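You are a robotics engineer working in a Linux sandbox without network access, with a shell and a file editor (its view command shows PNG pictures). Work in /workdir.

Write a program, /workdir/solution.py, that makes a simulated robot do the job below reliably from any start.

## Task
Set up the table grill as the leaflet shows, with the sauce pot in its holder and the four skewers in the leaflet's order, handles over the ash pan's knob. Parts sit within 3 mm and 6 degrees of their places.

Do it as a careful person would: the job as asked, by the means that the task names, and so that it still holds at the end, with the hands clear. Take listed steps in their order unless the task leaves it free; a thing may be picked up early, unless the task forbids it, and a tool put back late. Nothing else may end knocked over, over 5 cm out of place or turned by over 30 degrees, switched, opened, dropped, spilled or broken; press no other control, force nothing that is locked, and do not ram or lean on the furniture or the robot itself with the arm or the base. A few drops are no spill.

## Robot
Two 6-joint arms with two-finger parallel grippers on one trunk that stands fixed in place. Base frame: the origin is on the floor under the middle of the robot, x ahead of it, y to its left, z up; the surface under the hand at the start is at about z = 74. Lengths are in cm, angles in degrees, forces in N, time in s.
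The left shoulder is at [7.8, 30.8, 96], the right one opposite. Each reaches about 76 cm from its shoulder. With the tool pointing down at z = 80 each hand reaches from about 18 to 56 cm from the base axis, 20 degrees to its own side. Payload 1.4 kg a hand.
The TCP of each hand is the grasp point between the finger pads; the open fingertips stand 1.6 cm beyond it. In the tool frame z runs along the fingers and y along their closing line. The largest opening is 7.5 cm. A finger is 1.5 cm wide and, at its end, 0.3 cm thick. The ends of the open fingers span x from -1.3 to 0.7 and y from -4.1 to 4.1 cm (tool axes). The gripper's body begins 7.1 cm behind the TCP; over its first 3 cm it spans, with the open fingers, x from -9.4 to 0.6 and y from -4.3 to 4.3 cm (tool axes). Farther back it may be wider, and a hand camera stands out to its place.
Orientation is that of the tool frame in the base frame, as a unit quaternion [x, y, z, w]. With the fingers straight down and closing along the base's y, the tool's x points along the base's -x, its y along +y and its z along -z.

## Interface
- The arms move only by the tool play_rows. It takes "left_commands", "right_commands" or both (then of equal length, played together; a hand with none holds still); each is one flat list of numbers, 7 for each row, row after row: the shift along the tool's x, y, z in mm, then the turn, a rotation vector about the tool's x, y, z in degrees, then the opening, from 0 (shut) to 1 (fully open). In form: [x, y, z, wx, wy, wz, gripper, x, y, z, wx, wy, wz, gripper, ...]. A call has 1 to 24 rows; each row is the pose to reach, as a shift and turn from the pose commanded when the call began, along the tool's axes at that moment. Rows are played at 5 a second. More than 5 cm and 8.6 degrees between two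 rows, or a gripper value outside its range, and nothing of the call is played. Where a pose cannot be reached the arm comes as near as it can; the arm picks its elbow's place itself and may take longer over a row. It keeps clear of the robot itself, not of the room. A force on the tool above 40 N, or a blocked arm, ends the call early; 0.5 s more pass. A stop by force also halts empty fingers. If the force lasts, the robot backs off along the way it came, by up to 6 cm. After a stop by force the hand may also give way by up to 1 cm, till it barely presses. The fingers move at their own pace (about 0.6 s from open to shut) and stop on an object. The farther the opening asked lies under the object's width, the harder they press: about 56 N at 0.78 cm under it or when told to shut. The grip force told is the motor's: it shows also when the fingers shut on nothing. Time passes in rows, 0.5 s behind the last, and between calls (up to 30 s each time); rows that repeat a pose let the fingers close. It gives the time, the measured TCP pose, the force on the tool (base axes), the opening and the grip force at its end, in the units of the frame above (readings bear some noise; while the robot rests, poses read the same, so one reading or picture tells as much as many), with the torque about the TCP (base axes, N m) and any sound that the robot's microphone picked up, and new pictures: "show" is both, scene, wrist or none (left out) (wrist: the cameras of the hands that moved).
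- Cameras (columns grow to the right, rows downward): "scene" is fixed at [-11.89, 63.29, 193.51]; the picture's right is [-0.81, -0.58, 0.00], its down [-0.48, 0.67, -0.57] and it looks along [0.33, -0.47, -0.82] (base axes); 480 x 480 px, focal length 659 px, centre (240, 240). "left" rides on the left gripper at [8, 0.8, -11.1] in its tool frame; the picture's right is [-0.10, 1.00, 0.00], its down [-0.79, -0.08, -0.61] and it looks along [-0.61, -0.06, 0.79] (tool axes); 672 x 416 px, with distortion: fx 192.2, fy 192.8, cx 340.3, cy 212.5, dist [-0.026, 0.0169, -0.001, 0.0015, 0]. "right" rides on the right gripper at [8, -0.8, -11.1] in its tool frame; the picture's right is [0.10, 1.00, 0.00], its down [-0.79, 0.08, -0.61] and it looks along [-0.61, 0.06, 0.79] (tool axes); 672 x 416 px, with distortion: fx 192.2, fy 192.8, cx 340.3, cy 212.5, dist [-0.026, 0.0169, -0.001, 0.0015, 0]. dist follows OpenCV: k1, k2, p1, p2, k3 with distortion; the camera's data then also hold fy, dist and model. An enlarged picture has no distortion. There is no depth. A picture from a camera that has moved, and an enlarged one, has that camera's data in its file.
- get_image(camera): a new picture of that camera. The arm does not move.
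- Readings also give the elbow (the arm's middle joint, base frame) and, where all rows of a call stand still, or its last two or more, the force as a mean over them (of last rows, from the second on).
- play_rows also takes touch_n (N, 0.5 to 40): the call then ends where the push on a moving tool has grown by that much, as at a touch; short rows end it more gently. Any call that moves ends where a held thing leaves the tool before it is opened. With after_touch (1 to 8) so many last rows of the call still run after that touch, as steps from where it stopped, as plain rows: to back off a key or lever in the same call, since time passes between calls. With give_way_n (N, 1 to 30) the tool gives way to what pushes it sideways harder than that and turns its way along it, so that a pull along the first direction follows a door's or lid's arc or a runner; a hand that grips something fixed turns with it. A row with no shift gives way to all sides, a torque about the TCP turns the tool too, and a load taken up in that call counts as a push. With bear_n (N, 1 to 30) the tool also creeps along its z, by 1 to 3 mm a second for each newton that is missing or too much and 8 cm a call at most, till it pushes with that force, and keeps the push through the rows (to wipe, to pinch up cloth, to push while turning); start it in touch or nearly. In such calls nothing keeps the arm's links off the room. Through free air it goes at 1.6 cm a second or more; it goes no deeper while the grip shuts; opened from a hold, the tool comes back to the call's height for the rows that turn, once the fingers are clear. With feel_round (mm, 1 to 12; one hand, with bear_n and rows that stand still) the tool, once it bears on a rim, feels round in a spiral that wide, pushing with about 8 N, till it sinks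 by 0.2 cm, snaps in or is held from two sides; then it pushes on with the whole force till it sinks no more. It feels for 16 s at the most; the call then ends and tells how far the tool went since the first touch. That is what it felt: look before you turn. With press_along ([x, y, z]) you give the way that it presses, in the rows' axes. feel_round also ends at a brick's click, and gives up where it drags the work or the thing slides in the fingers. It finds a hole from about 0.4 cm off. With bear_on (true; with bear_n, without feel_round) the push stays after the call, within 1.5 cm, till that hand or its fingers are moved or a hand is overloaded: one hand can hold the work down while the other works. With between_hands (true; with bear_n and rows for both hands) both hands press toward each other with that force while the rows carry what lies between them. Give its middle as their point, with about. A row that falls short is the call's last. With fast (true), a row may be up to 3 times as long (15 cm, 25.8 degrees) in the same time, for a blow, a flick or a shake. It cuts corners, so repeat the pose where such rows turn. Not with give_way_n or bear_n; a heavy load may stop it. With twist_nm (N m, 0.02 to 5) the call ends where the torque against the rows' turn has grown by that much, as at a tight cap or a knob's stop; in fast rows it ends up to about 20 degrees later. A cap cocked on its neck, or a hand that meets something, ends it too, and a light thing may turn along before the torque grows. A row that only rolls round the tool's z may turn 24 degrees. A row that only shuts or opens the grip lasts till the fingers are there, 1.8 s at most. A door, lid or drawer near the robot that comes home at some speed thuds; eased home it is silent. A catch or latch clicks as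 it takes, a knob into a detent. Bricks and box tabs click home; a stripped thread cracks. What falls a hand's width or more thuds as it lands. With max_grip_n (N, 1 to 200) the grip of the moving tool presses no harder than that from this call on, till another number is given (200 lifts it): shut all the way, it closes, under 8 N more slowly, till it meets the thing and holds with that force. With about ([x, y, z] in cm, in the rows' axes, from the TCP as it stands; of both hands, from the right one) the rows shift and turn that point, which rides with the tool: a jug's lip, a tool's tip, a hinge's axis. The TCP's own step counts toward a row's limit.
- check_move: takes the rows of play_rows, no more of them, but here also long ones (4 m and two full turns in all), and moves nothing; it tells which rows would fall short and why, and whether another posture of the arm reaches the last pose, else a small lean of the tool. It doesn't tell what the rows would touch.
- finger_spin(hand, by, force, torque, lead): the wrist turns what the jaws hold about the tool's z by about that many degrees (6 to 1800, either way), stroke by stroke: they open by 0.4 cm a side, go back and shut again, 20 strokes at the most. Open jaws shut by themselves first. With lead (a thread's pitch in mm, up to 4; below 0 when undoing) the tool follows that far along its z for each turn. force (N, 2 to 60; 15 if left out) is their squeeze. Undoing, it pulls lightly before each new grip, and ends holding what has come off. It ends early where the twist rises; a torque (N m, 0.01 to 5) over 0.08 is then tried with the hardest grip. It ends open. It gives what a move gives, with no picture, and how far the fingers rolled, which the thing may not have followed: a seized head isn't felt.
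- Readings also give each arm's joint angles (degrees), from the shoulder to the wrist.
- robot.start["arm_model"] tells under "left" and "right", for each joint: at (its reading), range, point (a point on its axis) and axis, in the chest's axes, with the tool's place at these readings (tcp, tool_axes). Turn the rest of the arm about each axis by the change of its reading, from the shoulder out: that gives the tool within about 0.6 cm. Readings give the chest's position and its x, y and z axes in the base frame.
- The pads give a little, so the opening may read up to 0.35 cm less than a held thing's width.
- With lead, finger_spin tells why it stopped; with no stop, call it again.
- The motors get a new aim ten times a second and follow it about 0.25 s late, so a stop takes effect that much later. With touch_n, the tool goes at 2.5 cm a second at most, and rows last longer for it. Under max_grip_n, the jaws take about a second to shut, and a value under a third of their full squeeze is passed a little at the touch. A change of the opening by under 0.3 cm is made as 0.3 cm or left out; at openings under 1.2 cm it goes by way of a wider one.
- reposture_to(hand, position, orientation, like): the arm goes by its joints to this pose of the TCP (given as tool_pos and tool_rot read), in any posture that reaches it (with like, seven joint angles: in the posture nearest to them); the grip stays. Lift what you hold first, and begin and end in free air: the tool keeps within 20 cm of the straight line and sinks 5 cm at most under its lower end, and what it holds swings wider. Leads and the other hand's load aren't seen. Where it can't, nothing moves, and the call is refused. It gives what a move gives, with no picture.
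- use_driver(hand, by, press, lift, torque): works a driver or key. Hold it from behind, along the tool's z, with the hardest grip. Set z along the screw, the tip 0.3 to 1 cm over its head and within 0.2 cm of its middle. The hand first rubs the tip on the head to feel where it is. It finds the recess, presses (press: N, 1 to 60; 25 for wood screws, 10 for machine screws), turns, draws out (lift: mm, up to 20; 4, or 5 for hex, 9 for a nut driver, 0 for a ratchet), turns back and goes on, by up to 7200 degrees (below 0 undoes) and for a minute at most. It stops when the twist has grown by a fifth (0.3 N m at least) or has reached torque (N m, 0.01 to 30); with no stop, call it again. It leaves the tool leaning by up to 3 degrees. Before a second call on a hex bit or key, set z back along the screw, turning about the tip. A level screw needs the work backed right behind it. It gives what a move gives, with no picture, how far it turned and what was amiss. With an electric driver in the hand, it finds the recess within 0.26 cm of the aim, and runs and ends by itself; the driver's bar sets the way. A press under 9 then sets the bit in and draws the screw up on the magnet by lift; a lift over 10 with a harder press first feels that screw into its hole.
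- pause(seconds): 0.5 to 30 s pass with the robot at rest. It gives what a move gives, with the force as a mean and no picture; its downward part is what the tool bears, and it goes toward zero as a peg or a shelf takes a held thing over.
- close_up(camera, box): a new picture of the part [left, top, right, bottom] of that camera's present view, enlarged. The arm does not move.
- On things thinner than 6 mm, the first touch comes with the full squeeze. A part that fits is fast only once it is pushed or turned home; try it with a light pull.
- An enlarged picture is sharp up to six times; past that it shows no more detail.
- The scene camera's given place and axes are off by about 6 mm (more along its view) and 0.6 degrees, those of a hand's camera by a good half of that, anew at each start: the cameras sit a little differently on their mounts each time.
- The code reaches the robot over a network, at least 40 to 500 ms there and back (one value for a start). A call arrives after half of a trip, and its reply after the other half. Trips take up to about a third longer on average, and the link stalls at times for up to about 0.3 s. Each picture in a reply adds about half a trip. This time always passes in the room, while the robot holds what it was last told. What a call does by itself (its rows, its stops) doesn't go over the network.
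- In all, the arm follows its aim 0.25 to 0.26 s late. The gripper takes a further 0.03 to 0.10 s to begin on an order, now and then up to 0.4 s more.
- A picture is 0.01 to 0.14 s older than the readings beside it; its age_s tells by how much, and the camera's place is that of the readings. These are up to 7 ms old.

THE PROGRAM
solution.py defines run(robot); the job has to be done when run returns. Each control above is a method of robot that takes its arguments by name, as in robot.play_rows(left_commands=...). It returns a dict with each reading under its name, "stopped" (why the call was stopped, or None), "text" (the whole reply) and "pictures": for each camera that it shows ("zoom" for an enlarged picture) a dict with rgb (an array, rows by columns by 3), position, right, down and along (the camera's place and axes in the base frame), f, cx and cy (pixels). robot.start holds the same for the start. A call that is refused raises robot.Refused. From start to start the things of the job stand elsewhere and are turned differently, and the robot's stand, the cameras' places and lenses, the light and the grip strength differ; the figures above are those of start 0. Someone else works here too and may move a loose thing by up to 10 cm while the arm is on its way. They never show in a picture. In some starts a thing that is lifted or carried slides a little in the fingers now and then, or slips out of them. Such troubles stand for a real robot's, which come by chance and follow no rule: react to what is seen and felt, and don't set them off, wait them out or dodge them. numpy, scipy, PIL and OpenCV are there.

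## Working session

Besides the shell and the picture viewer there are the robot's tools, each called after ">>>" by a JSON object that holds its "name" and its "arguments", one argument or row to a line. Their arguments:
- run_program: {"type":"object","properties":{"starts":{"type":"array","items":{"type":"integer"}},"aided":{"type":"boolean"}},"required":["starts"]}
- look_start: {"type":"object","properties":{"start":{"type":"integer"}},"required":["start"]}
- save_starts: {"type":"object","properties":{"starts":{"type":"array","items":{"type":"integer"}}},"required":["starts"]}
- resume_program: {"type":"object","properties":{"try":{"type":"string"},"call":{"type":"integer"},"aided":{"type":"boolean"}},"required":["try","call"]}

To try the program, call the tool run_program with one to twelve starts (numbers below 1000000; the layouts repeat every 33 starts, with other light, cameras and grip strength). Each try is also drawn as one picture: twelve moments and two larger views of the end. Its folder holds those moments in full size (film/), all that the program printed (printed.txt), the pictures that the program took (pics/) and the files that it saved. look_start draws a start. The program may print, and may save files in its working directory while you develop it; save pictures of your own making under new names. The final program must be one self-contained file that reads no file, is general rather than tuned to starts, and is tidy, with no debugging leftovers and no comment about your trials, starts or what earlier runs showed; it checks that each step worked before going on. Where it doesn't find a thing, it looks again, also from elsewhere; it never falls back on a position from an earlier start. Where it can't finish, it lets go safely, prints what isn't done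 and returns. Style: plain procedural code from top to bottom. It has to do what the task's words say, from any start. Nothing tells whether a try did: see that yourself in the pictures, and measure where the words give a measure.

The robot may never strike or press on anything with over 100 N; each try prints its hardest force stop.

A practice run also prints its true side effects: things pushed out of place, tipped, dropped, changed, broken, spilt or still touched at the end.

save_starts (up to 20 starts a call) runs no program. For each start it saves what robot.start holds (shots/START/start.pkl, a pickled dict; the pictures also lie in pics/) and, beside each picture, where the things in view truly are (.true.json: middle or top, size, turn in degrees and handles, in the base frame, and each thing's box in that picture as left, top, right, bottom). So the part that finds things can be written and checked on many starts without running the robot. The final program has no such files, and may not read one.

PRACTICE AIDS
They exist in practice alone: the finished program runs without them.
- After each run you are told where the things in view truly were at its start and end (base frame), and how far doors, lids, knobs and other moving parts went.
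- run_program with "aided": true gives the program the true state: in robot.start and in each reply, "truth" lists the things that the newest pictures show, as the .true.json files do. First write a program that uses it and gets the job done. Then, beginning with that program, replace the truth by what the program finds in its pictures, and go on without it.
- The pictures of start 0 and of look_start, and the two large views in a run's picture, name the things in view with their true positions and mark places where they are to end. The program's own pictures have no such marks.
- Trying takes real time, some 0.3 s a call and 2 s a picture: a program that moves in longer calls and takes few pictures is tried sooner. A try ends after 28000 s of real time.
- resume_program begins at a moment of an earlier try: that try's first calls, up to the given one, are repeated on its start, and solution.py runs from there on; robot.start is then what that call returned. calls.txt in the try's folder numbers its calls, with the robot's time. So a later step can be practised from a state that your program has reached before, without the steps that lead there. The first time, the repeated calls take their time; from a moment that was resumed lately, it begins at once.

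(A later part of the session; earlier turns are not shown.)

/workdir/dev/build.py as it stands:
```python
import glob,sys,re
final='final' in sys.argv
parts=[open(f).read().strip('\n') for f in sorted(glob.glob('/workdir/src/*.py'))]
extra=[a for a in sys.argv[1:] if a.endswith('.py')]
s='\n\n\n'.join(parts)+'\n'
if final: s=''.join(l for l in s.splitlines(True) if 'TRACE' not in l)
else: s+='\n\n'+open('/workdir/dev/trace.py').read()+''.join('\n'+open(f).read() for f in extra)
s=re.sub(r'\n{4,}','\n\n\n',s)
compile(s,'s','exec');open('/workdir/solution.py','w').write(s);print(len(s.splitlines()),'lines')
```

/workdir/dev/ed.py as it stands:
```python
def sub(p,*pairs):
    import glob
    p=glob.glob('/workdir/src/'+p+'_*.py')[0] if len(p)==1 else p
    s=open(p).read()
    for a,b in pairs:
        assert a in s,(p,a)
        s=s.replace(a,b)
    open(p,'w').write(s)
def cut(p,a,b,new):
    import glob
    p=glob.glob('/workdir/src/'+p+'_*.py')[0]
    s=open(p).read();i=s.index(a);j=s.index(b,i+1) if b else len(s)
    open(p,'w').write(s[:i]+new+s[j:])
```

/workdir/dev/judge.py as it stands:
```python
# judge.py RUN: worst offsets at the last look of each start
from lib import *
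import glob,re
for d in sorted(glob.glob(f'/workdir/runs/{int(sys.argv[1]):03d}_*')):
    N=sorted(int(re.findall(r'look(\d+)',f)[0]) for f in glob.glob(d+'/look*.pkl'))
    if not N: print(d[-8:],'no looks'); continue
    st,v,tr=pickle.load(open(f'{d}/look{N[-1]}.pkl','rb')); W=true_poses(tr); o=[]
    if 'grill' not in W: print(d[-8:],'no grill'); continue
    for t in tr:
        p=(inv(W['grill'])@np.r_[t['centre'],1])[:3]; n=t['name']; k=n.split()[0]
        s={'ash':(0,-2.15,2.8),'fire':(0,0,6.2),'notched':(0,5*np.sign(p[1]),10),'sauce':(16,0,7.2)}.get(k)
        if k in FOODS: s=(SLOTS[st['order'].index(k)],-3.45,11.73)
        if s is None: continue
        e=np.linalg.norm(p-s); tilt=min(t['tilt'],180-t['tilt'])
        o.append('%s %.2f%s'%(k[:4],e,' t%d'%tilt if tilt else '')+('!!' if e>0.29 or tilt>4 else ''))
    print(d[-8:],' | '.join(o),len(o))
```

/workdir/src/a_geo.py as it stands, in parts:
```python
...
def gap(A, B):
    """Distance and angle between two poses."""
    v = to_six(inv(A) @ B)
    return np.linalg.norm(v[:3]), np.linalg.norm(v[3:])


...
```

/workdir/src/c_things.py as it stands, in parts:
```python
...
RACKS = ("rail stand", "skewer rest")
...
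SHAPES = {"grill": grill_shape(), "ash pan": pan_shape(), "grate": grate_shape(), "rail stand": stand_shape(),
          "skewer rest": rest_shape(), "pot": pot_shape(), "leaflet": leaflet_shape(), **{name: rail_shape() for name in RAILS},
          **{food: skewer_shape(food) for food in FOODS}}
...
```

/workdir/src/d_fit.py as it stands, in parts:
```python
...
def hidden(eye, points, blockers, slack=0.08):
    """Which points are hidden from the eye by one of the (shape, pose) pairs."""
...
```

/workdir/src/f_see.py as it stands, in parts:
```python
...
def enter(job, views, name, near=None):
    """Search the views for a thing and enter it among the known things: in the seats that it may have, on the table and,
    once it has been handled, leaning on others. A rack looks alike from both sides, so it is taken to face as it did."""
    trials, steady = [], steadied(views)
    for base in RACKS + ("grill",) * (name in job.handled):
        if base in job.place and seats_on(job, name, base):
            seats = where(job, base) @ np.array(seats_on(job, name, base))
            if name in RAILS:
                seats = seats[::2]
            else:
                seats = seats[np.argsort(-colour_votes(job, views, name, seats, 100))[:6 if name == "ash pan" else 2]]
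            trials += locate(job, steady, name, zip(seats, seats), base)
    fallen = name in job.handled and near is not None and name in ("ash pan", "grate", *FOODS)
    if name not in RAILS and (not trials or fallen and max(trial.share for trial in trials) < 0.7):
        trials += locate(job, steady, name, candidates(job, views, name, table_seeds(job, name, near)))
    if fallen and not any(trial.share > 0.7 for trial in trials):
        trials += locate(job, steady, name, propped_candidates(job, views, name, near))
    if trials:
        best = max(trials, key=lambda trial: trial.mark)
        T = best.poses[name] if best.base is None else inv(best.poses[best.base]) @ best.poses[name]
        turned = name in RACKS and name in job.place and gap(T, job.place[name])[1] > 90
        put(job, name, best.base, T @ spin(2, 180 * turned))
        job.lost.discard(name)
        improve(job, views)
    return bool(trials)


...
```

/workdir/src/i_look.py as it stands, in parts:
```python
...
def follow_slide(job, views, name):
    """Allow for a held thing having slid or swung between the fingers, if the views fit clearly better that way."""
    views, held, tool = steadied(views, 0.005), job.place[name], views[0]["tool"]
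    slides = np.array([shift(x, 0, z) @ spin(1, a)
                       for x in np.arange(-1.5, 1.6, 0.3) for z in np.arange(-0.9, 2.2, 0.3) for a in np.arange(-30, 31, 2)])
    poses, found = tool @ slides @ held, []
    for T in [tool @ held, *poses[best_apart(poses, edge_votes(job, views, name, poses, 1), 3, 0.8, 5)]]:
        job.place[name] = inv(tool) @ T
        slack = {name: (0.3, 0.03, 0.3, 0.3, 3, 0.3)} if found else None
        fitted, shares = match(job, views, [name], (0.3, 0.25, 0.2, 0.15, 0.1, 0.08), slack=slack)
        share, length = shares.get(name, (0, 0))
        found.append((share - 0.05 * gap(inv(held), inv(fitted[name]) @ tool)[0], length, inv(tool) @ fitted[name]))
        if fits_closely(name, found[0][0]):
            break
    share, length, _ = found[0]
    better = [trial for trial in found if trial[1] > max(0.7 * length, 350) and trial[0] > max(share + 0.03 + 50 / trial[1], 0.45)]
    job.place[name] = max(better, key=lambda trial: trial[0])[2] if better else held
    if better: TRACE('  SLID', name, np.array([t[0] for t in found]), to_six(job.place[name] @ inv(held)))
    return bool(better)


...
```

```bash
cd /workdir && cat > /tmp/e.py <<'EOF'
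from ed import *
sub('i',('''    """Allow for a held thing having slid or swung between the fingers, if the views fit clearly better that way."""''',
'''    """Allow for a held thing having slid or swung between the fingers, if the views fit clearly better that way.

    A wide swing is believed only where the known pose fits badly, and nothing is believed of a thing that is mostly hidden.
    """'''),
('''    better = [trial for trial in found if trial[1] > max(0.7 * length, 350) and trial[0] > max(share + 0.03 + 50 / trial[1], 0.45)]
    job.place[name] = max(better, key=lambda trial: trial[0])[2] if better else held
''','''    least, widest = max(0.7 * length, 350, 10 * SHAPES[name]["outline"]), 7 if share > 0.58 else 40
    better = [(mark, T) for mark, shown, T in found
              if shown > least and mark > max(share + 0.03 + 50 / shown, 0.45) and gap(held, T)[1] < widest]
    job.place[name] = max(better, key=lambda trial: trial[0])[1] if better else held
'''))
sub('f',('''A rack looks alike from both sides, so it is taken to face as it did."""''','''A rack or the grill looks much alike from both sides and is taken to face as it did."""'''),
('''turned = name in RACKS and name in job.place''','''turned = name in (*RACKS, "grill") and name in job.place'''))
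EOF
cd dev && ./py /tmp/e.py; cd ..; for s in 214 210 222 219; do echo == $s; grep -v "  register\|  ease" runs/036_start$s/trace.txt | grep -B9 -A4 TROUBLE | sed -E 's/ (sausa|maize|peppe|chees|skewe|leafl) [0-9.]+\/[0-9]+//g' | cut -c1-190; done
```

```text
== 214
[317 785 895] look 53 lr corr 0.10 0.1 *secon 0.78/3528 
[318 793 899]   reach [0.01 0.06] [ 0.    0.01 -0.06]
[321 793 902] look 54 lr corr 0.05 0.1 *secon 0.74/3850 
[321 793 902] home second rail None 3.60 [0.04 0.08]
[322 800 905]   reach [0.08 0.13] [-0.06  0.02 -0.11]
[325 800 909] look 55 lr corr 0.07 0.2 *secon 0.62/3865 
[325 800 909] home second rail None 0 [0.07 0.11]
[326 803 911] closed second rail 0.27 [-0.1  -0.01 -0.03 -0.18 -0.35  0.  ]
[327 803 916] TEXT ['stopped in row 12 (left hand): the force on the tool passed its limit at 40 N (the readings are from after the stop); the commanded pose is now the measured one']
[327 806 916] TROUBLE the left arm was stopped: stopped in row 12 (left hand): the force on the tool passed its limit at 40 N (the readings are from after the stop); the commanded pose is no
[329 813 926] STATE second rail
[329 813 926] bring second rail 2.73 left 16 True
[334 820 937] look 56 lr corr 0.04 0.2 *grill 0.75/5539 *secon 0.71/3489  | second rail true [-0.95  4.62 14.4 ] err [0.01 0.07 0.04] yaw 0.4 tilt 3 est 3.1
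[335 827 943]   reach [0.23 0.67] [-0.11  0.16 -0.55]
== 210
[25 54 164] STATE ash pan
[25 54 255] plan 13 [ 47.44   2.57  74.     0.     0.   -71.58] [('pot', 'right'), ('maize', 'right'), ('grate', 'left')]
[32 101 283] look 1 r corr 0.60 1.8 *pot 0.72/1288 first 0.47/333 
[33 106 286]   reach [0.43 0.56] [-0.15 -0.38 -0.51]
[34 110 289]   reach [0.19 0.31] [-0.15 -0.1  -0.27]
[36 110 291] look 2 r corr 0.10 0.2 *pot 0.91/388 first 0.36/334 
[36 110 291] home pot None 3.60 [0.24 0.36]
[37 115 294]   reach [0.1 0.1] [-0.09 -0.   -0.07]
[39 115 295] look 3 r corr 0.06 0.4  
[39 115 295] TROUBLE the pot is not seen where it was 
[41 122 299] STATE ash pan
[41 122 306] plan 16 [ 43.43  -1.47  74.     0.     0.   -51.45] [('pot', 'right')]
[45 135 315] look 4 r corr 0.13 0.4 *pot 0.73/1268 first 0.43/328 
[46 140 318]   reach [0.06 0.36] [-0.04  0.04  0.33]
[48 140 320] look 5 r corr 0.08 0.2 *pot 0.83/504 first 0.31/334 
[48 140 320] home pot None 3.60 [0.1  0.27]
[49 146 323]   reach [0.07 0.11] [-0.03 -0.05  0.09]
[51 146 324] look 6 r corr 0.03 0.4  
[51 146 324] TROUBLE the pot is not seen where it was 
[53 153 328] STATE ash pan
[53 153 333] plan 16 [ 43.44  -1.53  74.     0.     0.   -51.41] [('pot', 'right')]
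[58 170 344] look 7 r corr 0.27 0.5 ash p 0.43/1321 *pot 0.74/1433 
[59 176 347]   reach [0.47 0.45] [-0.31 -0.33 -0.38]
== 222
[324 749 876] STATE second rail
[324 749 876] STATE pot
[324 749 876] bring pot 3.67 right 11 True
[331 772 890] look 57 r corr 0.31 0.7 *pot 0.75/1557 
[332 778 893]   reach [0.07 0.01] [-0.06  0.02 -0.  ]
[334 778 895] look 58 r corr 0.13 0.5 *pot 0.10/1654 
[334 778 895]   locate pot share 0.95 colour 0.29 length 1225 [ 29.87 -19.09  74.  ] -0
[334 778 895]   locate pot share 0.95 colour 0.28 length 1224 [ 29.85 -19.08  74.  ] -11
[334 778 895]   locate pot share 0.45 colour 0.03 length 245 [41.09  3.13 74.  ] 8
[334 778 896] TROUBLE the pot is not seen where it was 
[336 787 900] STATE pot
[336 787 900] bring pot 4.53 right 15 True
[341 797 909] look 59 r corr 0.24 0.8 *pot 0.77/1608 
[342 803 912]   reach [0.15 0.13] [0.14 0.04 0.1 ]
== 219
[122 278 373] STATE ash pan
[122 278 376] plan 1 [ 48.76 -15.06  74.     0.     0.   -67.72] []
[122 278 376] bring ash pan 6.45 left 2 False
[129 303 393] look 13 l corr 1.10 0.6 *ash p 0.71/6068 
[130 309 397]   reach [0.04 0.05] [-0.02  0.04 -0.04]
[132 309 400] look 14 l corr 0.15 1.2 *ash p 0.05/6870 
[132 309 400]   locate ash pan share 0.85 colour 0.71 length 3627 [36.    4.86 74.  ] -91
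[132 309 400]   locate ash pan share 0.68 colour 0.72 length 3822 [47.38  4.81 74.  ] 89
[132 309 400]   locate ash pan share 0.68 colour 0.57 length 3401 [40.35  0.52 74.01] -0
[132 309 400] TROUBLE the ash pan is not seen where it was 
[134 318 405] STATE ash pan
[134 318 408] plan 1 [ 48.76 -15.06  74.     0.     0.   -67.72] []
[134 318 408] bring ash pan 0.36 right 6 True
[142 344 425] look 15 r corr 0.46 0.7 *ash p 0.72/5964 
```

```bash
cd /workdir && grep -v "  register\|  ease\|  reach" runs/033_start160/trace.txt | grep -B7 -A8 "SLID maize" | sed -E 's/ (sausa|peppe|chees|skewe|leafl) [0-9.]+\/[0-9]+//g' | cut -c1-190
```

```text
[434 973 1171] bring maize 8.04 right 17 False
[440 993 1185] look 75 r corr 0.20 1.1 *maize 0.60/1062 
[443 999 1190] look 76 r corr 0.15 0.2 *maize 0.52/756 
[443 999 1190] home maize None 3.60 [0.31 0.62]
[447 1007 1197] look 77 r corr 0.09 0.2 *maize 0.59/556 
[447 1007 1197] home maize None 0.59 [0.06 0.02]
[448 1009 1198] closed maize 1.48 [-0.14  0.01  0.58 -0.12 -0.08 -0.06]
[457 1040 1232]   SLID maize [0.63 0.81 0.74 0.78] [  0.29   0.03   0.25  -0.03 -19.74  -0.07]
[457 1040 1232] look 78 r corr 0.24 0.7 *maize 0.84/1051 
[461 1048 1241] look 79 r corr 0.08 0.4 *maize 0.83/1015 
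[461 1048 1241] home None maize 1.20 [0.17 0.5 ]
[462 1053 1246]   down 0.50 0.43
[468 1062 1254] look 80 r corr 0.05 0.2 *maize 0.72/1549 
[468 1062 1254] done maize None
[468 1062 1254] STATE maize
[468 1062 1255] bring maize 0.20 right 20 True
```

```bash
cd /workdir && cat > /tmp/e.py <<'EOF'
from ed import *
sub('i',('''    A wide swing is believed only where the known pose fits badly, and nothing is believed of a thing that is mostly hidden.
''','''    The grate's bars look alike at any slant, so a wide swing of it is believed only where the known pose fits badly.
'''),
('''7 if share > 0.58 else 40''','''7 if name == "grate" and share > 0.58 else 40'''))
EOF
cd dev && ./py /tmp/e.py; cd ..; python3 dev/build.py && python3 -c "import ast;ast.parse(open('solution.py').read())"; sed -n '/^def follow_slide/,/^def check_blade/p' src/i_look.py
```

```text
2408 lines
def follow_slide(job, views, name):
    """Allow for a held thing having slid or swung between the fingers, if the views fit clearly better that way.

    The grate's bars look alike at any slant, so a wide swing of it is believed only where the known pose fits badly.
    """
    views, held, tool = steadied(views, 0.005), job.place[name], views[0]["tool"]
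    slides = np.array([shift(x, 0, z) @ spin(1, a)
                       for x in np.arange(-1.5, 1.6, 0.3) for z in np.arange(-0.9, 2.2, 0.3) for a in np.arange(-30, 31, 2)])
    poses, found = tool @ slides @ held, []
    for T in [tool @ held, *poses[best_apart(poses, edge_votes(job, views, name, poses, 1), 3, 0.8, 5)]]:
        job.place[name] = inv(tool) @ T
        slack = {name: (0.3, 0.03, 0.3, 0.3, 3, 0.3)} if found else None
        fitted, shares = match(job, views, [name], (0.3, 0.25, 0.2, 0.15, 0.1, 0.08), slack=slack)
        share, length = shares.get(name, (0, 0))
        found.append((share - 0.05 * gap(inv(held), inv(fitted[name]) @ tool)[0], length, inv(tool) @ fitted[name]))
        if fits_closely(name, found[0][0]):
            break
    share, length, _ = found[0]
    least, widest = max(0.7 * length, 350, 10 * SHAPES[name]["outline"]), 7 if name == "grate" and share > 0.58 else 40
    better = [(mark, T) for mark, shown, T in found
              if shown > least and mark > max(share + 0.03 + 50 / shown, 0.45) and gap(held, T)[1] < widest]
    job.place[name] = max(better, key=lambda trial: trial[0])[1] if better else held
    if better: TRACE('  SLID', name, np.array([t[0] for t in found]), to_six(job.place[name] @ inv(held)))
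    return bool(better)


def check_blade(job, views, name):
```

>>> {"name": "run_program", "arguments": {
  "starts": [218,231,232,234,236,238,239,241,244,246,248,250],
  "aided": true
}}

```text
start 218: the program ran to its end; ended at 1370 s after 567 calls; force stops 0; side effects: none; picture: runs/037_start218/film.png
truly, at the start (base frame, cm): table grill middle [46.9, -33.2, 78.6], turned -80.0 degrees; ash pan middle [38.9, -4.0, 75.4], turned 91.0 degrees; fire grate middle [59.1, -4.1, 75.6], turned -97.0 degrees; notched rail middle [55.1, 16.1, 77.4], turned 6.0 degrees; notched rail middle [55.6, 11.7, 77.4], turned 6.0 degrees; sausage skewer middle [34.1, -66.9, 77.3], turned -85.0 degrees; maize skewer middle [33.2, -57.3, 77.3], turned -85.0 degrees; pepper skewer middle [34.6, -71.6, 77.3], turned -85.0 degrees; cheese skewer middle [33.7, -62.1, 77.3], turned -85.0 degrees; sauce pot middle [30.8, -42.1, 76.2], turned 153.0 degrees; rail stand middle [55.3, 13.9, 75.0], turned -84.0 degrees; skewer rest middle [37.3, -64.1, 76.3], turned -85.0 degrees
truly, at the end (base frame, cm): table grill middle [43.5, -20.0, 78.6], turned -59.0 degrees; ash pan middle [40.2, -18.6, 76.8], turned -59.0 degrees; fire grate middle [42.0, -17.5, 80.2], turned 121.0 degrees; notched rail middle [46.2, -14.8, 84.0], turned -59.0 degrees; notched rail middle [37.6, -19.9, 84.0], turned -59.0 degrees; sausage skewer middle [35.4, -12.9, 85.7], turned -59.0 degrees; maize skewer middle [37.7, -17.1, 85.7], turned -59.0 degrees; pepper skewer middle [40.1, -21.2, 85.7], turned -59.0 degrees; cheese skewer middle [42.6, -25.3, 85.7], turned -59.0 degrees; sauce pot middle [50.3, -31.1, 81.2], turned -138.0 degrees; skewer rest middle [37.3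, -64.1, 76.3], turned -85.0 degrees
Setback: the pot is not seen where it was
The grill is set up.

start 231: the program ran to its end; ended at 2400 s after 999 calls; force stops 0; side effects: none; picture: runs/037_start231/film.png
truly, at the start (base frame, cm): table grill middle [45.3, -13.5, 78.6], turned -89.0 degrees; ash pan middle [34.4, 17.0, 75.4], turned -164.0 degrees; fire grate middle [65.2, 10.8, 75.6], turned 103.0 degrees; notched rail middle [35.1, 35.5, 77.4], turned 3.0 degrees; notched rail middle [35.3, 31.1, 77.4], turned 3.0 degrees; sausage skewer middle [42.1, -46.2, 77.3], turned -79.0 degrees; maize skewer middle [40.3, -36.7, 77.3], turned -79.0 degrees; pepper skewer middle [43.0, -50.9, 77.3], turned -79.0 degrees; cheese skewer middle [41.2, -41.4, 77.3], turned -79.0 degrees; sauce pot middle [28.0, -3.9, 76.2], turned 14.0 degrees; skewer rest middle [45.0, -43.2, 76.3], turned -79.0 degrees; rail stand middle [35.2, 33.3, 75.0], turned -87.0 degrees
truly, at the end (base frame, cm): table grill middle [46.4, -13.4, 78.6], turned -69.0 degrees; ash pan middle [43.3, -11.1, 76.8], turned -69.0 degrees; fire grate middle [45.2, -10.6, 80.2], turned -69.0 degrees; notched rail middle [40.7, -12.3, 84.0], turned -70.0 degrees; notched rail middle [50.1, -8.8, 84.0], turned -70.0 degrees; sausage skewer middle [39.5, -5.0, 85.7], turned -69.0 degrees; maize skewer middle [41.3, -9.5, 85.7], turned -69.0 degrees; pepper skewer middle [42.9, -14.0, 85.7], turned -69.0 degrees; cheese skewer middle [44.7, -18.4, 85.7], turned -70.0 degrees; sauce pot middle [51.0, -25.5, 81.2], turned 47.0 degrees; skewer rest middle [45.0, -43.1, 76.3], turned -79.0 degrees; rail stand middle [34.8, 33.3, 75.0], turned -87.0 degrees; leaflet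 middle [70.2, -38.1, 87.3], turned -88.0 degrees
Setback: the grate does not go into its place
Setback: the left arm was stopped: stopped in row 11 (left hand): the arm was blocked; the commanded pose is now the measured one
Setback: there is no room to set the grate down
Setback: the grate does not go into its place
Setback: there is no room to set the grate down
Setback: the grate does not go into its place
Setback: there is no room to set the grate down
Setback: the grill is not seen where it was
Setback: there is no room to set the grate down
Setback: the grate does not go into its place
Setback: there is no room to set the grate down
The grill is set up.

start 232: the program ran to its end; ended at 1559 s after 654 calls; force stops 0; side effects: none; picture: runs/037_start232/film.png
truly, at the start (base frame, cm): table grill middle [48.1, -8.3, 78.6], turned 6.0 degrees; ash pan middle [43.5, 12.2, 75.4], turned -78.0 degrees; fire grate middle [65.5, 13.6, 75.6], turned -171.0 degrees; notched rail middle [52.1, 32.6, 77.4], turned -12.0 degrees; notched rail middle [51.1, 28.3, 77.4], turned -12.0 degrees; sausage skewer middle [46.4, -53.2, 77.3], turned -92.0 degrees; maize skewer middle [46.7, -43.6, 77.3], turned -92.0 degrees; pepper skewer middle [46.3, -58.0, 77.3], turned -92.0 degrees; cheese skewer middle [46.6, -48.4, 77.3], turned -92.0 degrees; sauce pot middle [47.8, -20.8, 76.2], turned -95.0 degrees; rail stand middle [51.6, 30.5, 75.0], turned -102.0 degrees; skewer rest middle [50.0, -50.9, 76.3], turned -92.0 degrees
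truly, at the end (base frame, cm): table grill middle [47.1, -2.8, 78.6], turned -56.0 degrees; ash pan middle [43.5, -1.4, 76.8], turned -56.0 degrees; fire grate middle [45.4, -0.2, 80.2], turned 124.0 degrees; notched rail middle [49.5, 2.5, 84.0], turned -56.0 degrees; notched rail middle [41.3, -3.1, 84.0], turned -56.0 degrees; sausage skewer middle [38.5, 3.7, 85.7], turned -56.0 degrees; maize skewer middle [41.2, -0.2, 85.7], turned -56.0 degrees; pepper skewer middle [43.9, -4.1, 85.7], turned -56.0 degrees; cheese skewer middle [46.7, -8.2, 85.7], turned -56.0 degrees; sauce pot middle [54.5, -13.4, 81.2], turned -8.0 degrees; skewer rest middle [50.0, -50.9, 76.3], turned -92.0 degrees; rail stand middle [51.4, 30.5, 75.0], turned -102.0 degrees
Setback: the grate does not go into its place
The grill is set up.

start 234: the program ran to its end; ended at 1272 s after 532 calls; force stops 0; side effects: none; picture: runs/037_start234/film.png
truly, at the start (base frame, cm): table grill middle [45.7, -3.5, 78.6], turned 178.0 degrees; ash pan middle [34.6, 27.5, 75.4], turned 179.0 degrees; fire grate middle [55.8, 25.7, 75.6], turned 9.0 degrees; notched rail middle [40.7, 46.9, 77.4], turned 6.0 degrees; notched rail middle [41.1, 42.5, 77.4], turned 6.0 degrees; sausage skewer middle [40.4, -38.2, 77.3], turned -121.0 degrees; maize skewer middle [45.3, -30.0, 77.3], turned -121.0 degrees; pepper skewer middle [37.9, -42.4, 77.3], turned -121.0 degrees; cheese skewer middle [42.8, -34.1, 77.3], turned -121.0 degrees; sauce pot middle [38.6, 10.3, 76.2], turned 7.0 degrees; rail stand middle [40.9, 44.7, 75.0], turned -84.0 degrees; skewer rest middle [44.6, -37.9, 76.3], turned -121.0 degrees
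truly, at the end (base frame, cm): table grill middle [45.4, -9.9, 78.6], turned -60.0 degrees; ash pan middle [41.9, -8.2, 76.8], turned -60.0 degrees; fire grate middle [43.9, -7.3, 80.2], turned -60.0 degrees; notched rail middle [39.6, -9.8, 84.0], turned -60.0 degrees; notched rail middle [41.1, 41.4, 77.4], turned 6.0 degrees; sausage skewer middle [40.4, -38.2, 77.3], turned -121.0 degrees; maize skewer middle [45.3, -30.0, 77.3], turned -121.0 degrees; pepper skewer middle [37.9, -42.4, 77.3], turned -121.0 degrees; cheese skewer middle [42.8, -34.1, 77.3], turned -121.0 degrees; sauce pot middle [38.6, 10.3, 76.2], turned 7.0 degrees; rail stand middle [40.8, 44.0, 75.0], turned -84.0 degrees; skewer rest middle [44.6, -37.9, 76.3], turned -121.0 degrees
Setback: the second rail is not seen where it was
Setback: the second rail is not to be found
Setback: the second rail is not to be found
Setback: the second rail is not seen where it was
Setback: the second rail is not seen where it was
Setback: the second rail is not seen where it was
Setback: the second rail is not seen where it was
Setback: the second rail is not seen where it was
Setback: the second rail is not seen where it was
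Setback: the second rail is not seen where it was
Setback: the second rail is not seen where it was
Setback: the second rail is not seen where it was
Not in place: second rail, pot, sausage, maize, pepper, cheese

start 236: the program ran to its end; ended at 1483 s after 706 calls; force stops 0; side effects: none; picture: runs/037_start236/film.png
truly, at the start (base frame, cm): table grill middle [43.3, -11.4, 78.6], turned -92.0 degrees; ash pan middle [39.9, 16.4, 75.4], turned -96.0 degrees; fire grate middle [62.8, 14.6, 75.6], turned -168.0 degrees; notched rail middle [41.8, 34.4, 77.4], turned -7.0 degrees; notched rail middle [41.2, 30.0, 77.4], turned -7.0 degrees; sausage skewer middle [40.5, -49.4, 77.3], turned -72.0 degrees; maize skewer middle [37.5, -40.3, 77.3], turned -72.0 degrees; pepper skewer middle [42.0, -54.0, 77.3], turned -72.0 degrees; cheese skewer middle [39.0, -44.8, 77.3], turned -72.0 degrees; sauce pot middle [30.0, -12.1, 76.2], turned -90.0 degrees; rail stand middle [41.5, 32.2, 75.0], turned -97.0 degrees; skewer rest middle [43.0, -46.0, 76.3], turned -72.0 degrees
truly, at the end (base frame, cm): table grill middle [44.9, -14.0, 78.6], turned -50.0 degrees; ash pan middle [41.3, -13.1, 76.8], turned -50.0 degrees; fire grate middle [42.9, -11.7, 80.2], turned 130.0 degrees; notched rail middle [46.6, -8.4, 84.0], turned -50.0 degrees; notched rail middle [38.9, -14.9, 84.0], turned -50.0 degrees; sausage skewer middle [35.6, -8.3, 85.8], turned -50.0 degrees; maize skewer middle [38.7, -12.0, 85.8], turned -50.0 degrees; pepper skewer middle [41.8, -15.7, 85.8], turned -50.0 degrees; cheese skewer middle [44.9, -19.3, 85.8], turned -50.0 degrees; sauce pot middle [53.3, -23.8, 81.2], turned -92.0 degrees; skewer rest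 middle [43.0, -46.0, 76.3], turned -72.0 degrees; rail stand middle [41.2, 32.3, 75.0], turned -97.0 degrees; leaflet middle [66.3, -40.8, 87.3], turned -94.0 degrees
The grill is set up.

start 238: the program ran to its end; ended at 1538 s after 674 calls; force stops 0; side effects: none; picture: runs/037_start238/film.png
truly, at the start (base frame, cm): table grill middle [56.6, -8.4, 78.6], turned 83.0 degrees; ash pan middle [43.1, 18.3, 75.4], turned -90.0 degrees; fire grate middle [61.3, 21.3, 75.6], turned -106.0 degrees; notched rail middle [52.6, 43.4, 77.4], turned 0.0 degrees; notched rail middle [52.6, 39.0, 77.4], turned 0.0 degrees; sausage skewer middle [45.1, -43.3, 77.3], turned -86.0 degrees; maize skewer middle [44.5, -33.7, 77.3], turned -86.0 degrees; pepper skewer middle [45.4, -48.1, 77.3], turned -86.0 degrees; cheese skewer middle [44.8, -38.5, 77.3], turned -86.0 degrees; sauce pot middle [34.9, -7.8, 76.2], turned 171.0 degrees; rail stand middle [52.6, 41.2, 75.0], turned -90.0 degrees; skewer rest middle [48.4, -40.7, 76.3], turned -86.0 degrees
truly, at the end (base frame, cm): table grill middle [44.7, -10.8, 78.6], turned -82.0 degrees; ash pan middle [42.2, -7.9, 76.8], turned -82.0 degrees; fire grate middle [44.3, -7.8, 80.2], turned -82.0 degrees; notched rail middle [49.3, -7.2, 84.0], turned -82.0 degrees; notched rail middle [39.3, -8.6, 84.0], turned -82.0 degrees; sausage skewer middle [40.0, -1.2, 85.7], turned -82.0 degrees; maize skewer middle [40.7, -5.9, 85.7], turned -82.0 degrees; pepper skewer middle [41.3, -10.7, 85.7], turned -82.0 degrees; cheese skewer middle [42.0, -15.4, 85.7], turned -82.0 degrees; sauce pot middle [46.7, -23.7, 81.2], turned 123.0 degrees; skewer rest middle [48.4, -40.7, 76.3], turned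 -87.0 degrees; rail stand middle [51.9, 41.1, 75.0], turned -90.0 degrees
The grill is set up.

start 239: the program ran to its end; ended at 1674 s after 700 calls; force stops 0; side effects: none; picture: runs/037_start239/film.png
truly, at the start (base frame, cm): table grill middle [42.5, -9.0, 78.6], turned 175.0 degrees; ash pan middle [33.9, 11.8, 75.4], turned -177.0 degrees; fire grate middle [57.6, 15.4, 75.6], turned -157.0 degrees; notched rail middle [50.5, 36.5, 77.4], turned 10.0 degrees; notched rail middle [51.3, 32.1, 77.4], turned 10.0 degrees; sausage skewer middle [45.4, -47.1, 77.3], turned -102.0 degrees; maize skewer middle [47.3, -37.7, 77.3], turned -102.0 degrees; pepper skewer middle [44.4, -51.8, 77.3], turned -102.0 degrees; cheese skewer middle [46.3, -42.4, 77.3], turned -102.0 degrees; sauce pot middle [38.6, -28.0, 76.2], turned 153.0 degrees; rail stand middle [50.9, 34.3, 75.0], turned -80.0 degrees; skewer rest middle [49.2, -45.5, 76.3], turned -102.0 degrees
truly, at the end (base frame, cm): table grill middle [46.2, -11.4, 78.6], turned -62.0 degrees; ash pan middle [42.8, -9.6, 76.8], turned -62.0 degrees; fire grate middle [44.9, -8.8, 80.2], turned 118.0 degrees; notched rail middle [49.1, -6.5, 84.0], turned -62.0 degrees; notched rail middle [40.3, -11.0, 84.0], turned -63.0 degrees; sausage skewer middle [38.5, -3.9, 85.8], turned -63.0 degrees; maize skewer middle [40.5, -8.3, 85.8], turned -62.0 degrees; pepper skewer middle [42.8, -12.4, 85.8], turned -62.0 degrees; cheese skewer middle [45.0, -16.6, 85.8], turned -62.0 degrees; sauce pot middle [52.2, -22.8, 81.2], turned 103.0 degrees; rail stand middle [50.1, 34.2, 75.0], turned -79.0 degrees; skewer rest middle [49.2, -45.4, 76.3], turned -102.0 degrees
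Setback: the sausage has slipped out of the fingers
The grill is set up.

start 241: the program ran to its end; ended at 1354 s after 588 calls; force stops 0; side effects: none; picture: runs/037_start241/film.png
truly, at the start (base frame, cm): table grill middle [52.8, -23.9, 78.6], turned -83.0 degrees; ash pan middle [43.0, 8.3, 75.4], turned -102.0 degrees; fire grate middle [67.5, 2.8, 75.6], turned -178.0 degrees; notched rail middle [55.7, 28.3, 77.4], turned 2.0 degrees; notched rail middle [55.9, 23.9, 77.4], turned 2.0 degrees; sausage skewer middle [38.4, -58.8, 77.3], turned -89.0 degrees; maize skewer middle [38.3, -49.2, 77.3], turned -89.0 degrees; pepper skewer middle [38.4, -63.6, 77.3], turned -89.0 degrees; cheese skewer middle [38.3, -54.0, 77.3], turned -89.0 degrees; sauce pot middle [38.8, -19.9, 76.2], turned -158.0 degrees; rail stand middle [55.8, 26.1, 75.0], turned -88.0 degrees; skewer rest middle [41.8, -56.4, 76.3], turned -89.0 degrees
truly, at the end (base frame, cm): table grill middle [49.2, -19.4, 78.6], turned -62.0 degrees; ash pan middle [45.9, -17.7, 76.8], turned -62.0 degrees; fire grate middle [47.7, -16.8, 80.2], turned 118.0 degrees; notched rail middle [52.7, 25.7, 76.4], turned 1.0 degrees; notched rail middle [43.4, -19.0, 84.0], turned -62.0 degrees; sausage skewer middle [38.4, -58.8, 77.3], turned -89.0 degrees; maize skewer middle [38.3, -49.2, 77.3], turned -89.0 degrees; pepper skewer middle [38.4, -63.6, 77.3], turned -89.0 degrees; cheese skewer middle [38.3, -54.0, 77.3], turned -89.0 degrees; sauce pot middle [42.9, -38.5, 76.2], turned 17.0 degrees; skewer rest middle [41.8, -56.4, 76.3], turned -89.0 degrees; rail stand middle [53.7, 26.2, 75.0], turned -88.0 degrees
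Setback: the grate does not go into its place
Setback: the left arm does not reach far enough
Setback: the second rail has slipped out of the fingers
Setback: the second rail is not seen where it was
Setback: the second rail is not seen where it was
Setback: the second rail is not seen where it was
Setback: the second rail is not seen where it was
Setback: the second rail is not seen where it was
Setback: the second rail is not seen where it was
Setback: the second rail is not seen where it was
Setback: the second rail is not seen where it was
Setback: the second rail is not seen where it was
Not in place: second rail, pot, sausage, maize, pepper, cheese

start 244: the program ran to its end; ended at 1423 s after 660 calls; force stops 0; side effects: none; picture: runs/037_start244/film.png
truly, at the start (base frame, cm): table grill middle [48.4, -7.5, 78.6], turned 16.0 degrees; ash pan middle [40.6, 14.8, 75.4], turned -98.0 degrees; fire grate middle [59.9, 16.8, 75.6], turned -94.0 degrees; notched rail middle [56.7, 37.6, 77.4], turned -10.0 degrees; notched rail middle [55.9, 33.3, 77.4], turned -10.0 degrees; sausage skewer middle [47.8, -48.5, 77.3], turned -81.0 degrees; maize skewer middle [56.9, -30.2, 75.4], turned -113.0 degrees; pepper skewer middle [48.5, -53.3, 77.3], turned -81.0 degrees; cheese skewer middle [47.1, -43.8, 77.3], turned -81.0 degrees; sauce pot middle [38.7, -28.3, 76.2], turned 178.0 degrees; skewer rest middle [50.9, -45.6, 76.3], turned -81.0 degrees; rail stand middle [56.3, 35.4, 75.0], turned -100.0 degrees
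truly, at the end (base frame, cm): table grill middle [47.6, -3.8, 78.6], turned -67.0 degrees; ash pan middle [44.3, -1.7, 76.8], turned -67.0 degrees; fire grate middle [46.3, -1.0, 80.2], turned -66.0 degrees; notched rail middle [51.0, 0.9, 84.0], turned -67.0 degrees; notched rail middle [41.8, -3.0, 84.0], turned -67.0 degrees; sausage skewer middle [40.3, 4.3, 85.7], turned -67.0 degrees; maize skewer middle [42.2, -0.1, 85.7], turned -67.0 degrees; pepper skewer middle [44.2, -4.5, 85.7], turned -67.0 degrees; cheese skewer middle [45.9, -9.0, 85.7], turned -67.0 degrees; sauce pot middle [52.8, -15.6, 81.2], turned -137.0 degrees; skewer rest middle [50.9, -45.6, 76.3], turned -81.0 degrees; rail stand middle [55.6, 35.4, 75.0], turned -101.0 degrees
Setback: the pot is not seen where it was
The grill is set up.

start 246: the program ran to its end; ended at 1281 s after 519 calls; force stops 0; side effects: none; picture: runs/037_start246/film.png
truly, at the start (base frame, cm): table grill middle [40.0, -8.1, 78.6], turned -90.0 degrees; ash pan middle [32.2, 21.5, 75.4], turned -82.0 degrees; fire grate middle [56.7, 26.6, 75.6], turned 180.0 degrees; notched rail middle [42.5, 41.6, 77.4], turned 0.0 degrees; notched rail middle [42.6, 37.2, 77.4], turned 0.0 degrees; sausage skewer middle [35.9, -45.1, 77.3], turned -116.0 degrees; maize skewer middle [51.7, -9.8, 75.4], turned -10.0 degrees; pepper skewer middle [33.8, -49.5, 77.3], turned -116.0 degrees; cheese skewer middle [38.0, -40.8, 77.3], turned -116.0 degrees; sauce pot middle [26.6, -2.0, 76.2], turned 32.0 degrees; skewer rest middle [40.0, -44.5, 76.3], turned -116.0 degrees; rail stand middle [42.5, 39.4, 75.0], turned -90.0 degrees
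truly, at the end (base frame, cm): table grill middle [45.9, -11.2, 78.6], turned -69.0 degrees; ash pan middle [42.8, -9.2, 76.8], turned -69.0 degrees; fire grate middle [44.9, -8.4, 80.2], turned 111.0 degrees; notched rail middle [49.5, -6.6, 84.0], turned -69.0 degrees; notched rail middle [40.3, -10.2, 84.0], turned -69.0 degrees; sausage skewer middle [39.0, -2.9, 85.7], turned -69.0 degrees; maize skewer middle [40.7, -7.4, 85.7], turned -69.0 degrees; pepper skewer middle [42.4, -11.8, 85.7], turned -69.0 degrees; cheese skewer middle [44.3, -16.3, 85.7], turned -69.0 degrees; sauce pot middle [50.6, -23.3, 81.2], turned -121.0 degrees; rail stand middle [42.1, 39.2, 75.0], turned -89.0 degrees; skewer rest middle [40.0, -44.5, 76.3], turned -116.0 degrees
Setback: the grate is not seen where it was
The grill is set up.

start 248: the program ran to its end; ended at 1211 s after 582 calls; force stops 0; side effects: none; picture: runs/037_start248/film.png
truly, at the start (base frame, cm): table grill middle [52.6, -1.9, 78.6], turned -179.0 degrees; ash pan middle [38.8, 17.6, 75.4], turned 1.0 degrees; fire grate middle [62.6, 24.2, 75.6], turned 3.0 degrees; notched rail middle [46.6, 42.8, 77.4], turned 13.0 degrees; notched rail middle [47.6, 38.5, 77.4], turned 13.0 degrees; sausage skewer middle [40.6, -39.9, 77.3], turned -90.0 degrees; maize skewer middle [55.6, -22.0, 75.4], turned -85.0 degrees; pepper skewer middle [40.6, -44.7, 77.3], turned -90.0 degrees; cheese skewer middle [40.6, -35.1, 77.3], turned -90.0 degrees; sauce pot middle [39.7, -19.6, 76.2], turned -114.0 degrees; rail stand middle [47.1, 40.6, 75.0], turned -77.0 degrees; skewer rest middle [44.1, -37.5, 76.3], turned -90.0 degrees
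truly, at the end (base frame, cm): table grill middle [45.8, -0.6, 78.6], turned -60.0 degrees; ash pan middle [42.5, 0.8, 76.8], turned -60.0 degrees; fire grate middle [44.2, 1.9, 80.2], turned -60.0 degrees; notched rail middle [48.4, 4.4, 84.0], turned -60.0 degrees; notched rail middle [40.0, -0.5, 84.0], turned -60.0 degrees; sausage skewer middle [37.7, 6.6, 85.8], turned -60.0 degrees; maize skewer middle [40.1, 2.3, 85.8], turned -60.0 degrees; pepper skewer middle [42.5, -1.8, 85.8], turned -60.0 degrees; cheese skewer middle [44.9, -6.0, 85.8], turned -60.0 degrees; sauce pot middle [52.2, -11.7, 81.2], turned -65.0 degrees; rail stand middle [46.7, 40.5, 75.0], turned -77.0 degrees; skewer rest middle [44.1, -37.5, 76.3], turned -90.0 degrees
Setback: the grate has slipped out of the fingers
The grill is set up.

start 250: the program ran to its end; ended at 1798 s after 795 calls; force stops 0; side effects: none; picture: runs/037_start250/film.png
truly, at the start (base frame, cm): table grill middle [48.9, 4.7, 78.6], turned 2.0 degrees; ash pan middle [40.8, 22.2, 75.4], turned 5.0 degrees; fire grate middle [64.1, 27.3, 75.6], turned -16.0 degrees; notched rail middle [48.1, 51.1, 77.4], turned -17.0 degrees; notched rail middle [46.7, 46.9, 77.4], turned -17.0 degrees; sausage skewer middle [50.2, -22.2, 77.3], turned -98.0 degrees; maize skewer middle [51.6, -12.7, 77.3], turned -98.0 degrees; pepper skewer middle [49.6, -27.0, 77.3], turned -98.0 degrees; cheese skewer middle [50.9, -17.4, 77.3], turned -98.0 degrees; sauce pot middle [34.1, -10.0, 76.2], turned -155.0 degrees; rail stand middle [47.4, 49.0, 75.0], turned -107.0 degrees; skewer rest middle [54.0, -20.3, 76.3], turned -98.0 degrees
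truly, at the end (base frame, cm): table grill middle [42.9, 10.8, 78.6], turned -59.0 degrees; ash pan middle [39.5, 12.4, 76.8], turned -59.0 degrees; fire grate middle [41.3, 13.4, 80.2], turned -59.0 degrees; notched rail middle [45.5, 16.1, 84.0], turned -59.0 degrees; notched rail middle [37.0, 10.9, 84.0], turned -59.0 degrees; sausage skewer middle [34.6, 17.8, 85.7], turned -59.0 degrees; maize skewer middle [37.1, 13.7, 85.7], turned -59.0 degrees; pepper skewer middle [39.6, 9.7, 85.7], turned -59.0 degrees; cheese skewer middle [42.1, 5.5, 85.7], turned -59.0 degrees; sauce pot middle [49.6, -0.2, 81.2], turned -128.0 degrees; rail stand middle [47.3, 48.9, 75.0], turned -107.0 degrees
Setback: the grate does not go into its place
Setback: the grate does not go into its place
The grill is set up.
```

```bash
cd /workdir && (cd dev && ./py judge.py 037 2>&1 | cut -c1-200); F() { sed -E 's/ (sausa|maize|peppe|chees|skewe|leafl) [0-9.]+\/[0-9]+//g' | cut -c1-170; }; echo == 234; grep -v "  register\|  ease\|  reach" runs/037_start234/trace.txt | sed -n '/bring first rail/,$p' | F | head -75
```

```text
start218 ash 0.16 | fire 0.13 | notc 0.02 | notc 0.07 | saus 0.17 | maiz 0.05 | pepp 0.11 | chee 0.09 | sauc 0.13 9
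start231 ash 0.22 | fire 0.12 | notc 0.08 | notc 0.13 | saus 0.07 | maiz 0.09 | pepp 0.06 | chee 0.12 | sauc 0.04 9
start232 ash 0.13 | fire 0.07 | notc 0.05 | notc 0.06 | saus 0.08 | maiz 0.03 | pepp 0.10 | chee 0.15 | sauc 0.21 9
start234 ash 0.18 | fire 0.05 | notc 0.07 | notc 47.17 t10!! | saus 36.57!! | maiz 25.22!! | pepp 32.72!! | chee 20.75!! | sauc 34.47!! 9
start236 ash 0.05 | fire 0.05 | notc 0.18 | notc 0.21 t5!! | saus 0.12 | maiz 0.10 | pepp 0.08 | chee 0.12 | sauc 0.14 9
start238 ash 0.19 | fire 0.03 | notc 0.14 | notc 0.13 | saus 0.16 | maiz 0.18 | pepp 0.13 | chee 0.14 | sauc 0.21 9
start239 ash 0.14 | fire 0.16 | notc 0.16 t5!! | notc 0.08 | saus 0.19 | maiz 0.15 | pepp 0.10 | chee 0.15 | sauc 0.09 9
start241 ash 0.03 | fire 0.12 | notc 40.78 t90!! | notc 0.07 | saus 47.67!! | maiz 34.46!! | pepp 44.60!! | chee 32.04!! | sauc 15.40!! 9
start244 ash 0.19 | fire 0.11 | notc 0.06 | notc 0.05 | saus 0.12 | maiz 0.10 | pepp 0.07 | chee 0.15 | sauc 0.18 9
start246 ash 0.08 | fire 0.10 | notc 0.05 | notc 0.17 | saus 0.04 | maiz 0.07 | pepp 0.06 | chee 0.14 | sauc 0.06 9
start248 ash 0.19 | fire 0.16 | notc 0.25 t4 | notc 0.07 | saus 0.09 | maiz 0.12 | pepp 0.08 | chee 0.11 | sauc 0.14 9
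start250 ash 0.09 | fire 0.03 | notc 0.16 | notc 0.07 | saus 0.07 | maiz 0.05 | pepp 0.12 | chee 0.05 | sauc 0.10 9
== 234
[243 596 875] bring first rail 0.80 left 14 True
[250 618 893] look 38 l corr 0.55 0.8 rail  0.19/686 *first 0.32/1295 secon 0.04/2262 
[253 624 898] look 39 l corr 0.07 0.1 rail  0.06/639 *first 0.39/2373 secon 0.02/2304 
[253 624 898] home first rail None 3.60 [0.12 0.13]
[257 633 906] look 40 l corr 0.01 0.1 rail  0.07/629 *first 0.35/2595 secon 0.08/2550 
[257 633 906] home first rail None 0 [0.08 0.12]
[258 635 908] closed first rail 0.27 [-0.09  0.05 -0.07  0.08 -0.25  0.08]
[267 654 940]   SLID first rail [0.52 0.68 0.52 0.42] [ 1.   -0.01 -0.02 -0.01 -0.54 -0.14]
[267 654 941] look 41 lr corr 0.50 1.6 *grill 0.68/7201 *first 0.74/4041  | first rail true [-1.71 -4.64 14.9 ] err [-0.03 -0.02  0.08] yaw -0.2 tilt 2 est 2.2
[274 673 970] look 42 lr corr 0.06 0.1 *grill 0.69/6002 *first 0.70/3520  | first rail true [-0.16 -4.96 13.1 ] err [-0.01  0.01  0.02] yaw 0.1 tilt 1 est 0.5
[274 673 970] home grill first rail 3.25 [0.18 0.21]
[278 679 982] look 43 lr corr 0.08 0.1 *grill 0.70/6724 *first 0.72/3505  | first rail true [-0.07 -5.01 11.2 ] err [-0.04  0.01  0.03] yaw 0.1 tilt 0 est 0.2
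[278 679 982] home grill first rail 1.25 [0.12 0.04]
[283 688 999] look 44 lr corr 0.11 0.2 *grill 0.70/6833 *first 0.73/3454  | first rail true [ 0.06 -4.97 10.5 ] err [-0.05 -0.01  0.07] yaw 0.1 tilt 0 est 0.3
[283 688 999] home grill first rail 0.35 [0.04 0.28]
[291 702 1022] look 45 lr corr 0.06 0.0 *grill 0.70/7482 *first 0.71/4045  | first rail true [ 0.06 -4.97 10.  ] err [-0.04 -0.04  0.1 ] yaw -0.0 tilt 0 est 1.0
[291 702 1022] done first rail [ 0.02 -0.02  0.1   0.96]
[291 702 1022] STATE first rail
[291 702 1022] STATE second rail
[291 702 1022] bring second rail 1.17 left 15 True
[296 717 1035] look 46 l corr 1.48 2.0 *secon 0.12/2216 
[296 717 1035]   locate second rail share 0.39 colour 0.50 length 2252 [42.14 48.49 74.39] 1
[296 717 1035]   locate second rail share 0.32 colour 0.50 length 2220 [41.33 53.19 74.38] 2
[296 717 1035] TROUBLE the second rail is not seen where it was 
[298 724 1040] STATE second rail
[303 733 1051]   locate second rail share 0.40 colour 0.50 length 1752 [41.85 46.97 74.38] 3
[303 733 1051]   locate second rail share 0.10 colour 0.50 length 1730 [42.02 52.14 74.39] 2
[308 742 1060]   locate second rail share 0.32 colour 0.50 length 1845 [41.79 46.28 74.38] 3
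[308 742 1060]   locate second rail share 0.10 colour 0.50 length 1631 [40.48 52.41 74.38] 8
[313 752 1071]   locate second rail share 0.45 colour 0.50 length 1496 [41.52 46.61 74.38] 3
[313 752 1071]   locate second rail share 0.11 colour 0.50 length 1760 [41.51 51.81 74.38] 1
[321 770 1085]   locate second rail share 0.00 colour 0.50 length 0 [41.53 47.93 74.38] 2
[321 770 1085]   locate second rail share 0.00 colour 0.50 length 0 [41.35 52.32 74.38] 2
[327 781 1096]   locate second rail share 0.14 colour 0.50 length 391 [41.7  47.74 74.38] 3
[327 781 1096]   locate second rail share 0.14 colour 0.50 length 411 [41.31 52.23 74.38] 1
[335 802 1114]   locate second rail share 0.21 colour 0.50 length 2146 [42.26 48.08 74.39] 4
[335 802 1114]   locate second rail share 0.14 colour 0.50 length 2215 [41.48 52.77 74.38] 1
[340 813 1124]   locate second rail share 0.00 colour 0.50 length 0 [41.53 47.93 74.38] 2
[340 813 1124]   locate second rail share 0.00 colour 0.50 length 0 [41.35 52.32 74.38] 2
[348 833 1141]   locate second rail share 0.00 colour 0.50 length 0 [41.53 47.93 74.38] 2
[348 833 1141]   locate second rail share 0.00 colour 0.50 length 0 [41.35 52.32 74.38] 2
[354 844 1151]   locate second rail share 0.12 colour 0.50 length 427 [41.48 47.83 74.38] 5
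[354 844 1151]   locate second rail share 0.17 colour 0.50 length 421 [41.51 52.42 74.38] 4
[354 844 1151] TROUBLE the second rail is not to be found 
[354 844 1151] STATE second rail
[362 864 1166]   locate second rail share 0.44 colour 0.50 length 1802 [41.89 46.89 74.38] 3
[362 864 1167]   locate second rail share 0.10 colour 0.50 length 1730 [41.81 52.15 74.38] 2
[367 874 1175]   locate second rail share 0.36 colour 0.50 length 1978 [42.04 46.67 74.38] 3
[367 874 1175]   locate second rail share 0.14 colour 0.50 length 1842 [41.4  52.04 74.38] 1
[372 884 1184]   locate second rail share 0.49 colour 0.50 length 1472 [41.34 46.54 74.38] 2
[372 884 1184]   locate second rail share 0.11 colour 0.50 length 1716 [40.69 52.53 74.38] 6
[380 903 1202]   locate second rail share 0.00 colour 0.50 length 0 [41.53 47.93 74.38] 2
[380 903 1202]   locate second rail share 0.00 colour 0.50 length 0 [41.35 52.32 74.38] 2
[386 915 1214]   locate second rail share 0.14 colour 0.50 length 385 [41.78 47.78 74.38] 3
[386 915 1214]   locate second rail share 0.14 colour 0.50 length 408 [41.37 52.24 74.38] 1
[394 935 1231]   locate second rail share 0.22 colour 0.50 length 2112 [41.67 47.81 74.38] 4
[394 935 1231]   locate second rail share 0.32 colour 0.50 length 2261 [41.51 52.47 74.39] -1
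[399 947 1241]   locate second rail share 0.00 colour 0.50 length 0 [41.53 47.93 74.38] 2
[399 947 1241]   locate second rail share 0.00 colour 0.50 length 0 [41.35 52.32 74.38] 2
[407 967 1258]   locate second rail share 0.00 colour 0.50 length 0 [41.53 47.93 74.38] 2
[407 967 1258]   locate second rail share 0.00 colour 0.50 length 0 [41.35 52.32 74.38] 2
[413 978 1269]   locate second rail share 0.12 colour 0.50 length 426 [41.46 47.78 74.38] 4
[413 978 1269]   locate second rail share 0.17 colour 0.50 length 420 [41.5  52.38 74.38] 4
[413 978 1269] TROUBLE the second rail is not to be found 
[413 978 1269] STATE second rail
[421 1001 1291]   locate second rail share 0.27 colour 0.50 length 1777 [41.2  47.06 74.38] 1
[421 1001 1291]   locate second rail share 0.26 colour 0.50 length 1892 [41.89 51.58 74.38] 5
[426 1011 1302]   locate second rail share 0.58 colour 0.50 length 1897 [41.5  46.5  74.38] 4
[426 1011 1302]   locate second rail share 0.25 colour 0.50 length 1749 [41.41 51.96 74.38] 4
[426 1011 1302] STATE second rail
[426 1011 1302] bring second rail 1.47 left 16 True
[431 1026 1317] look 47 l corr 1.47 5.4 rail  0.02/761 *secon 0.14/2493 
[431 1026 1317]   locate rail stand share 0.26 colour 0.89 length 2037 [52.05 51.66 74.  ] 3
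[431 1026 1317]   locate rail stand share 0.25 colour 0.90 length 2301 [50.7  51.62 74.  ] 3
[431 1026 1317]   locate rail stand share 0.21 colour 0.73 length 1571 [54.53 43.68 74.  ] 167
```

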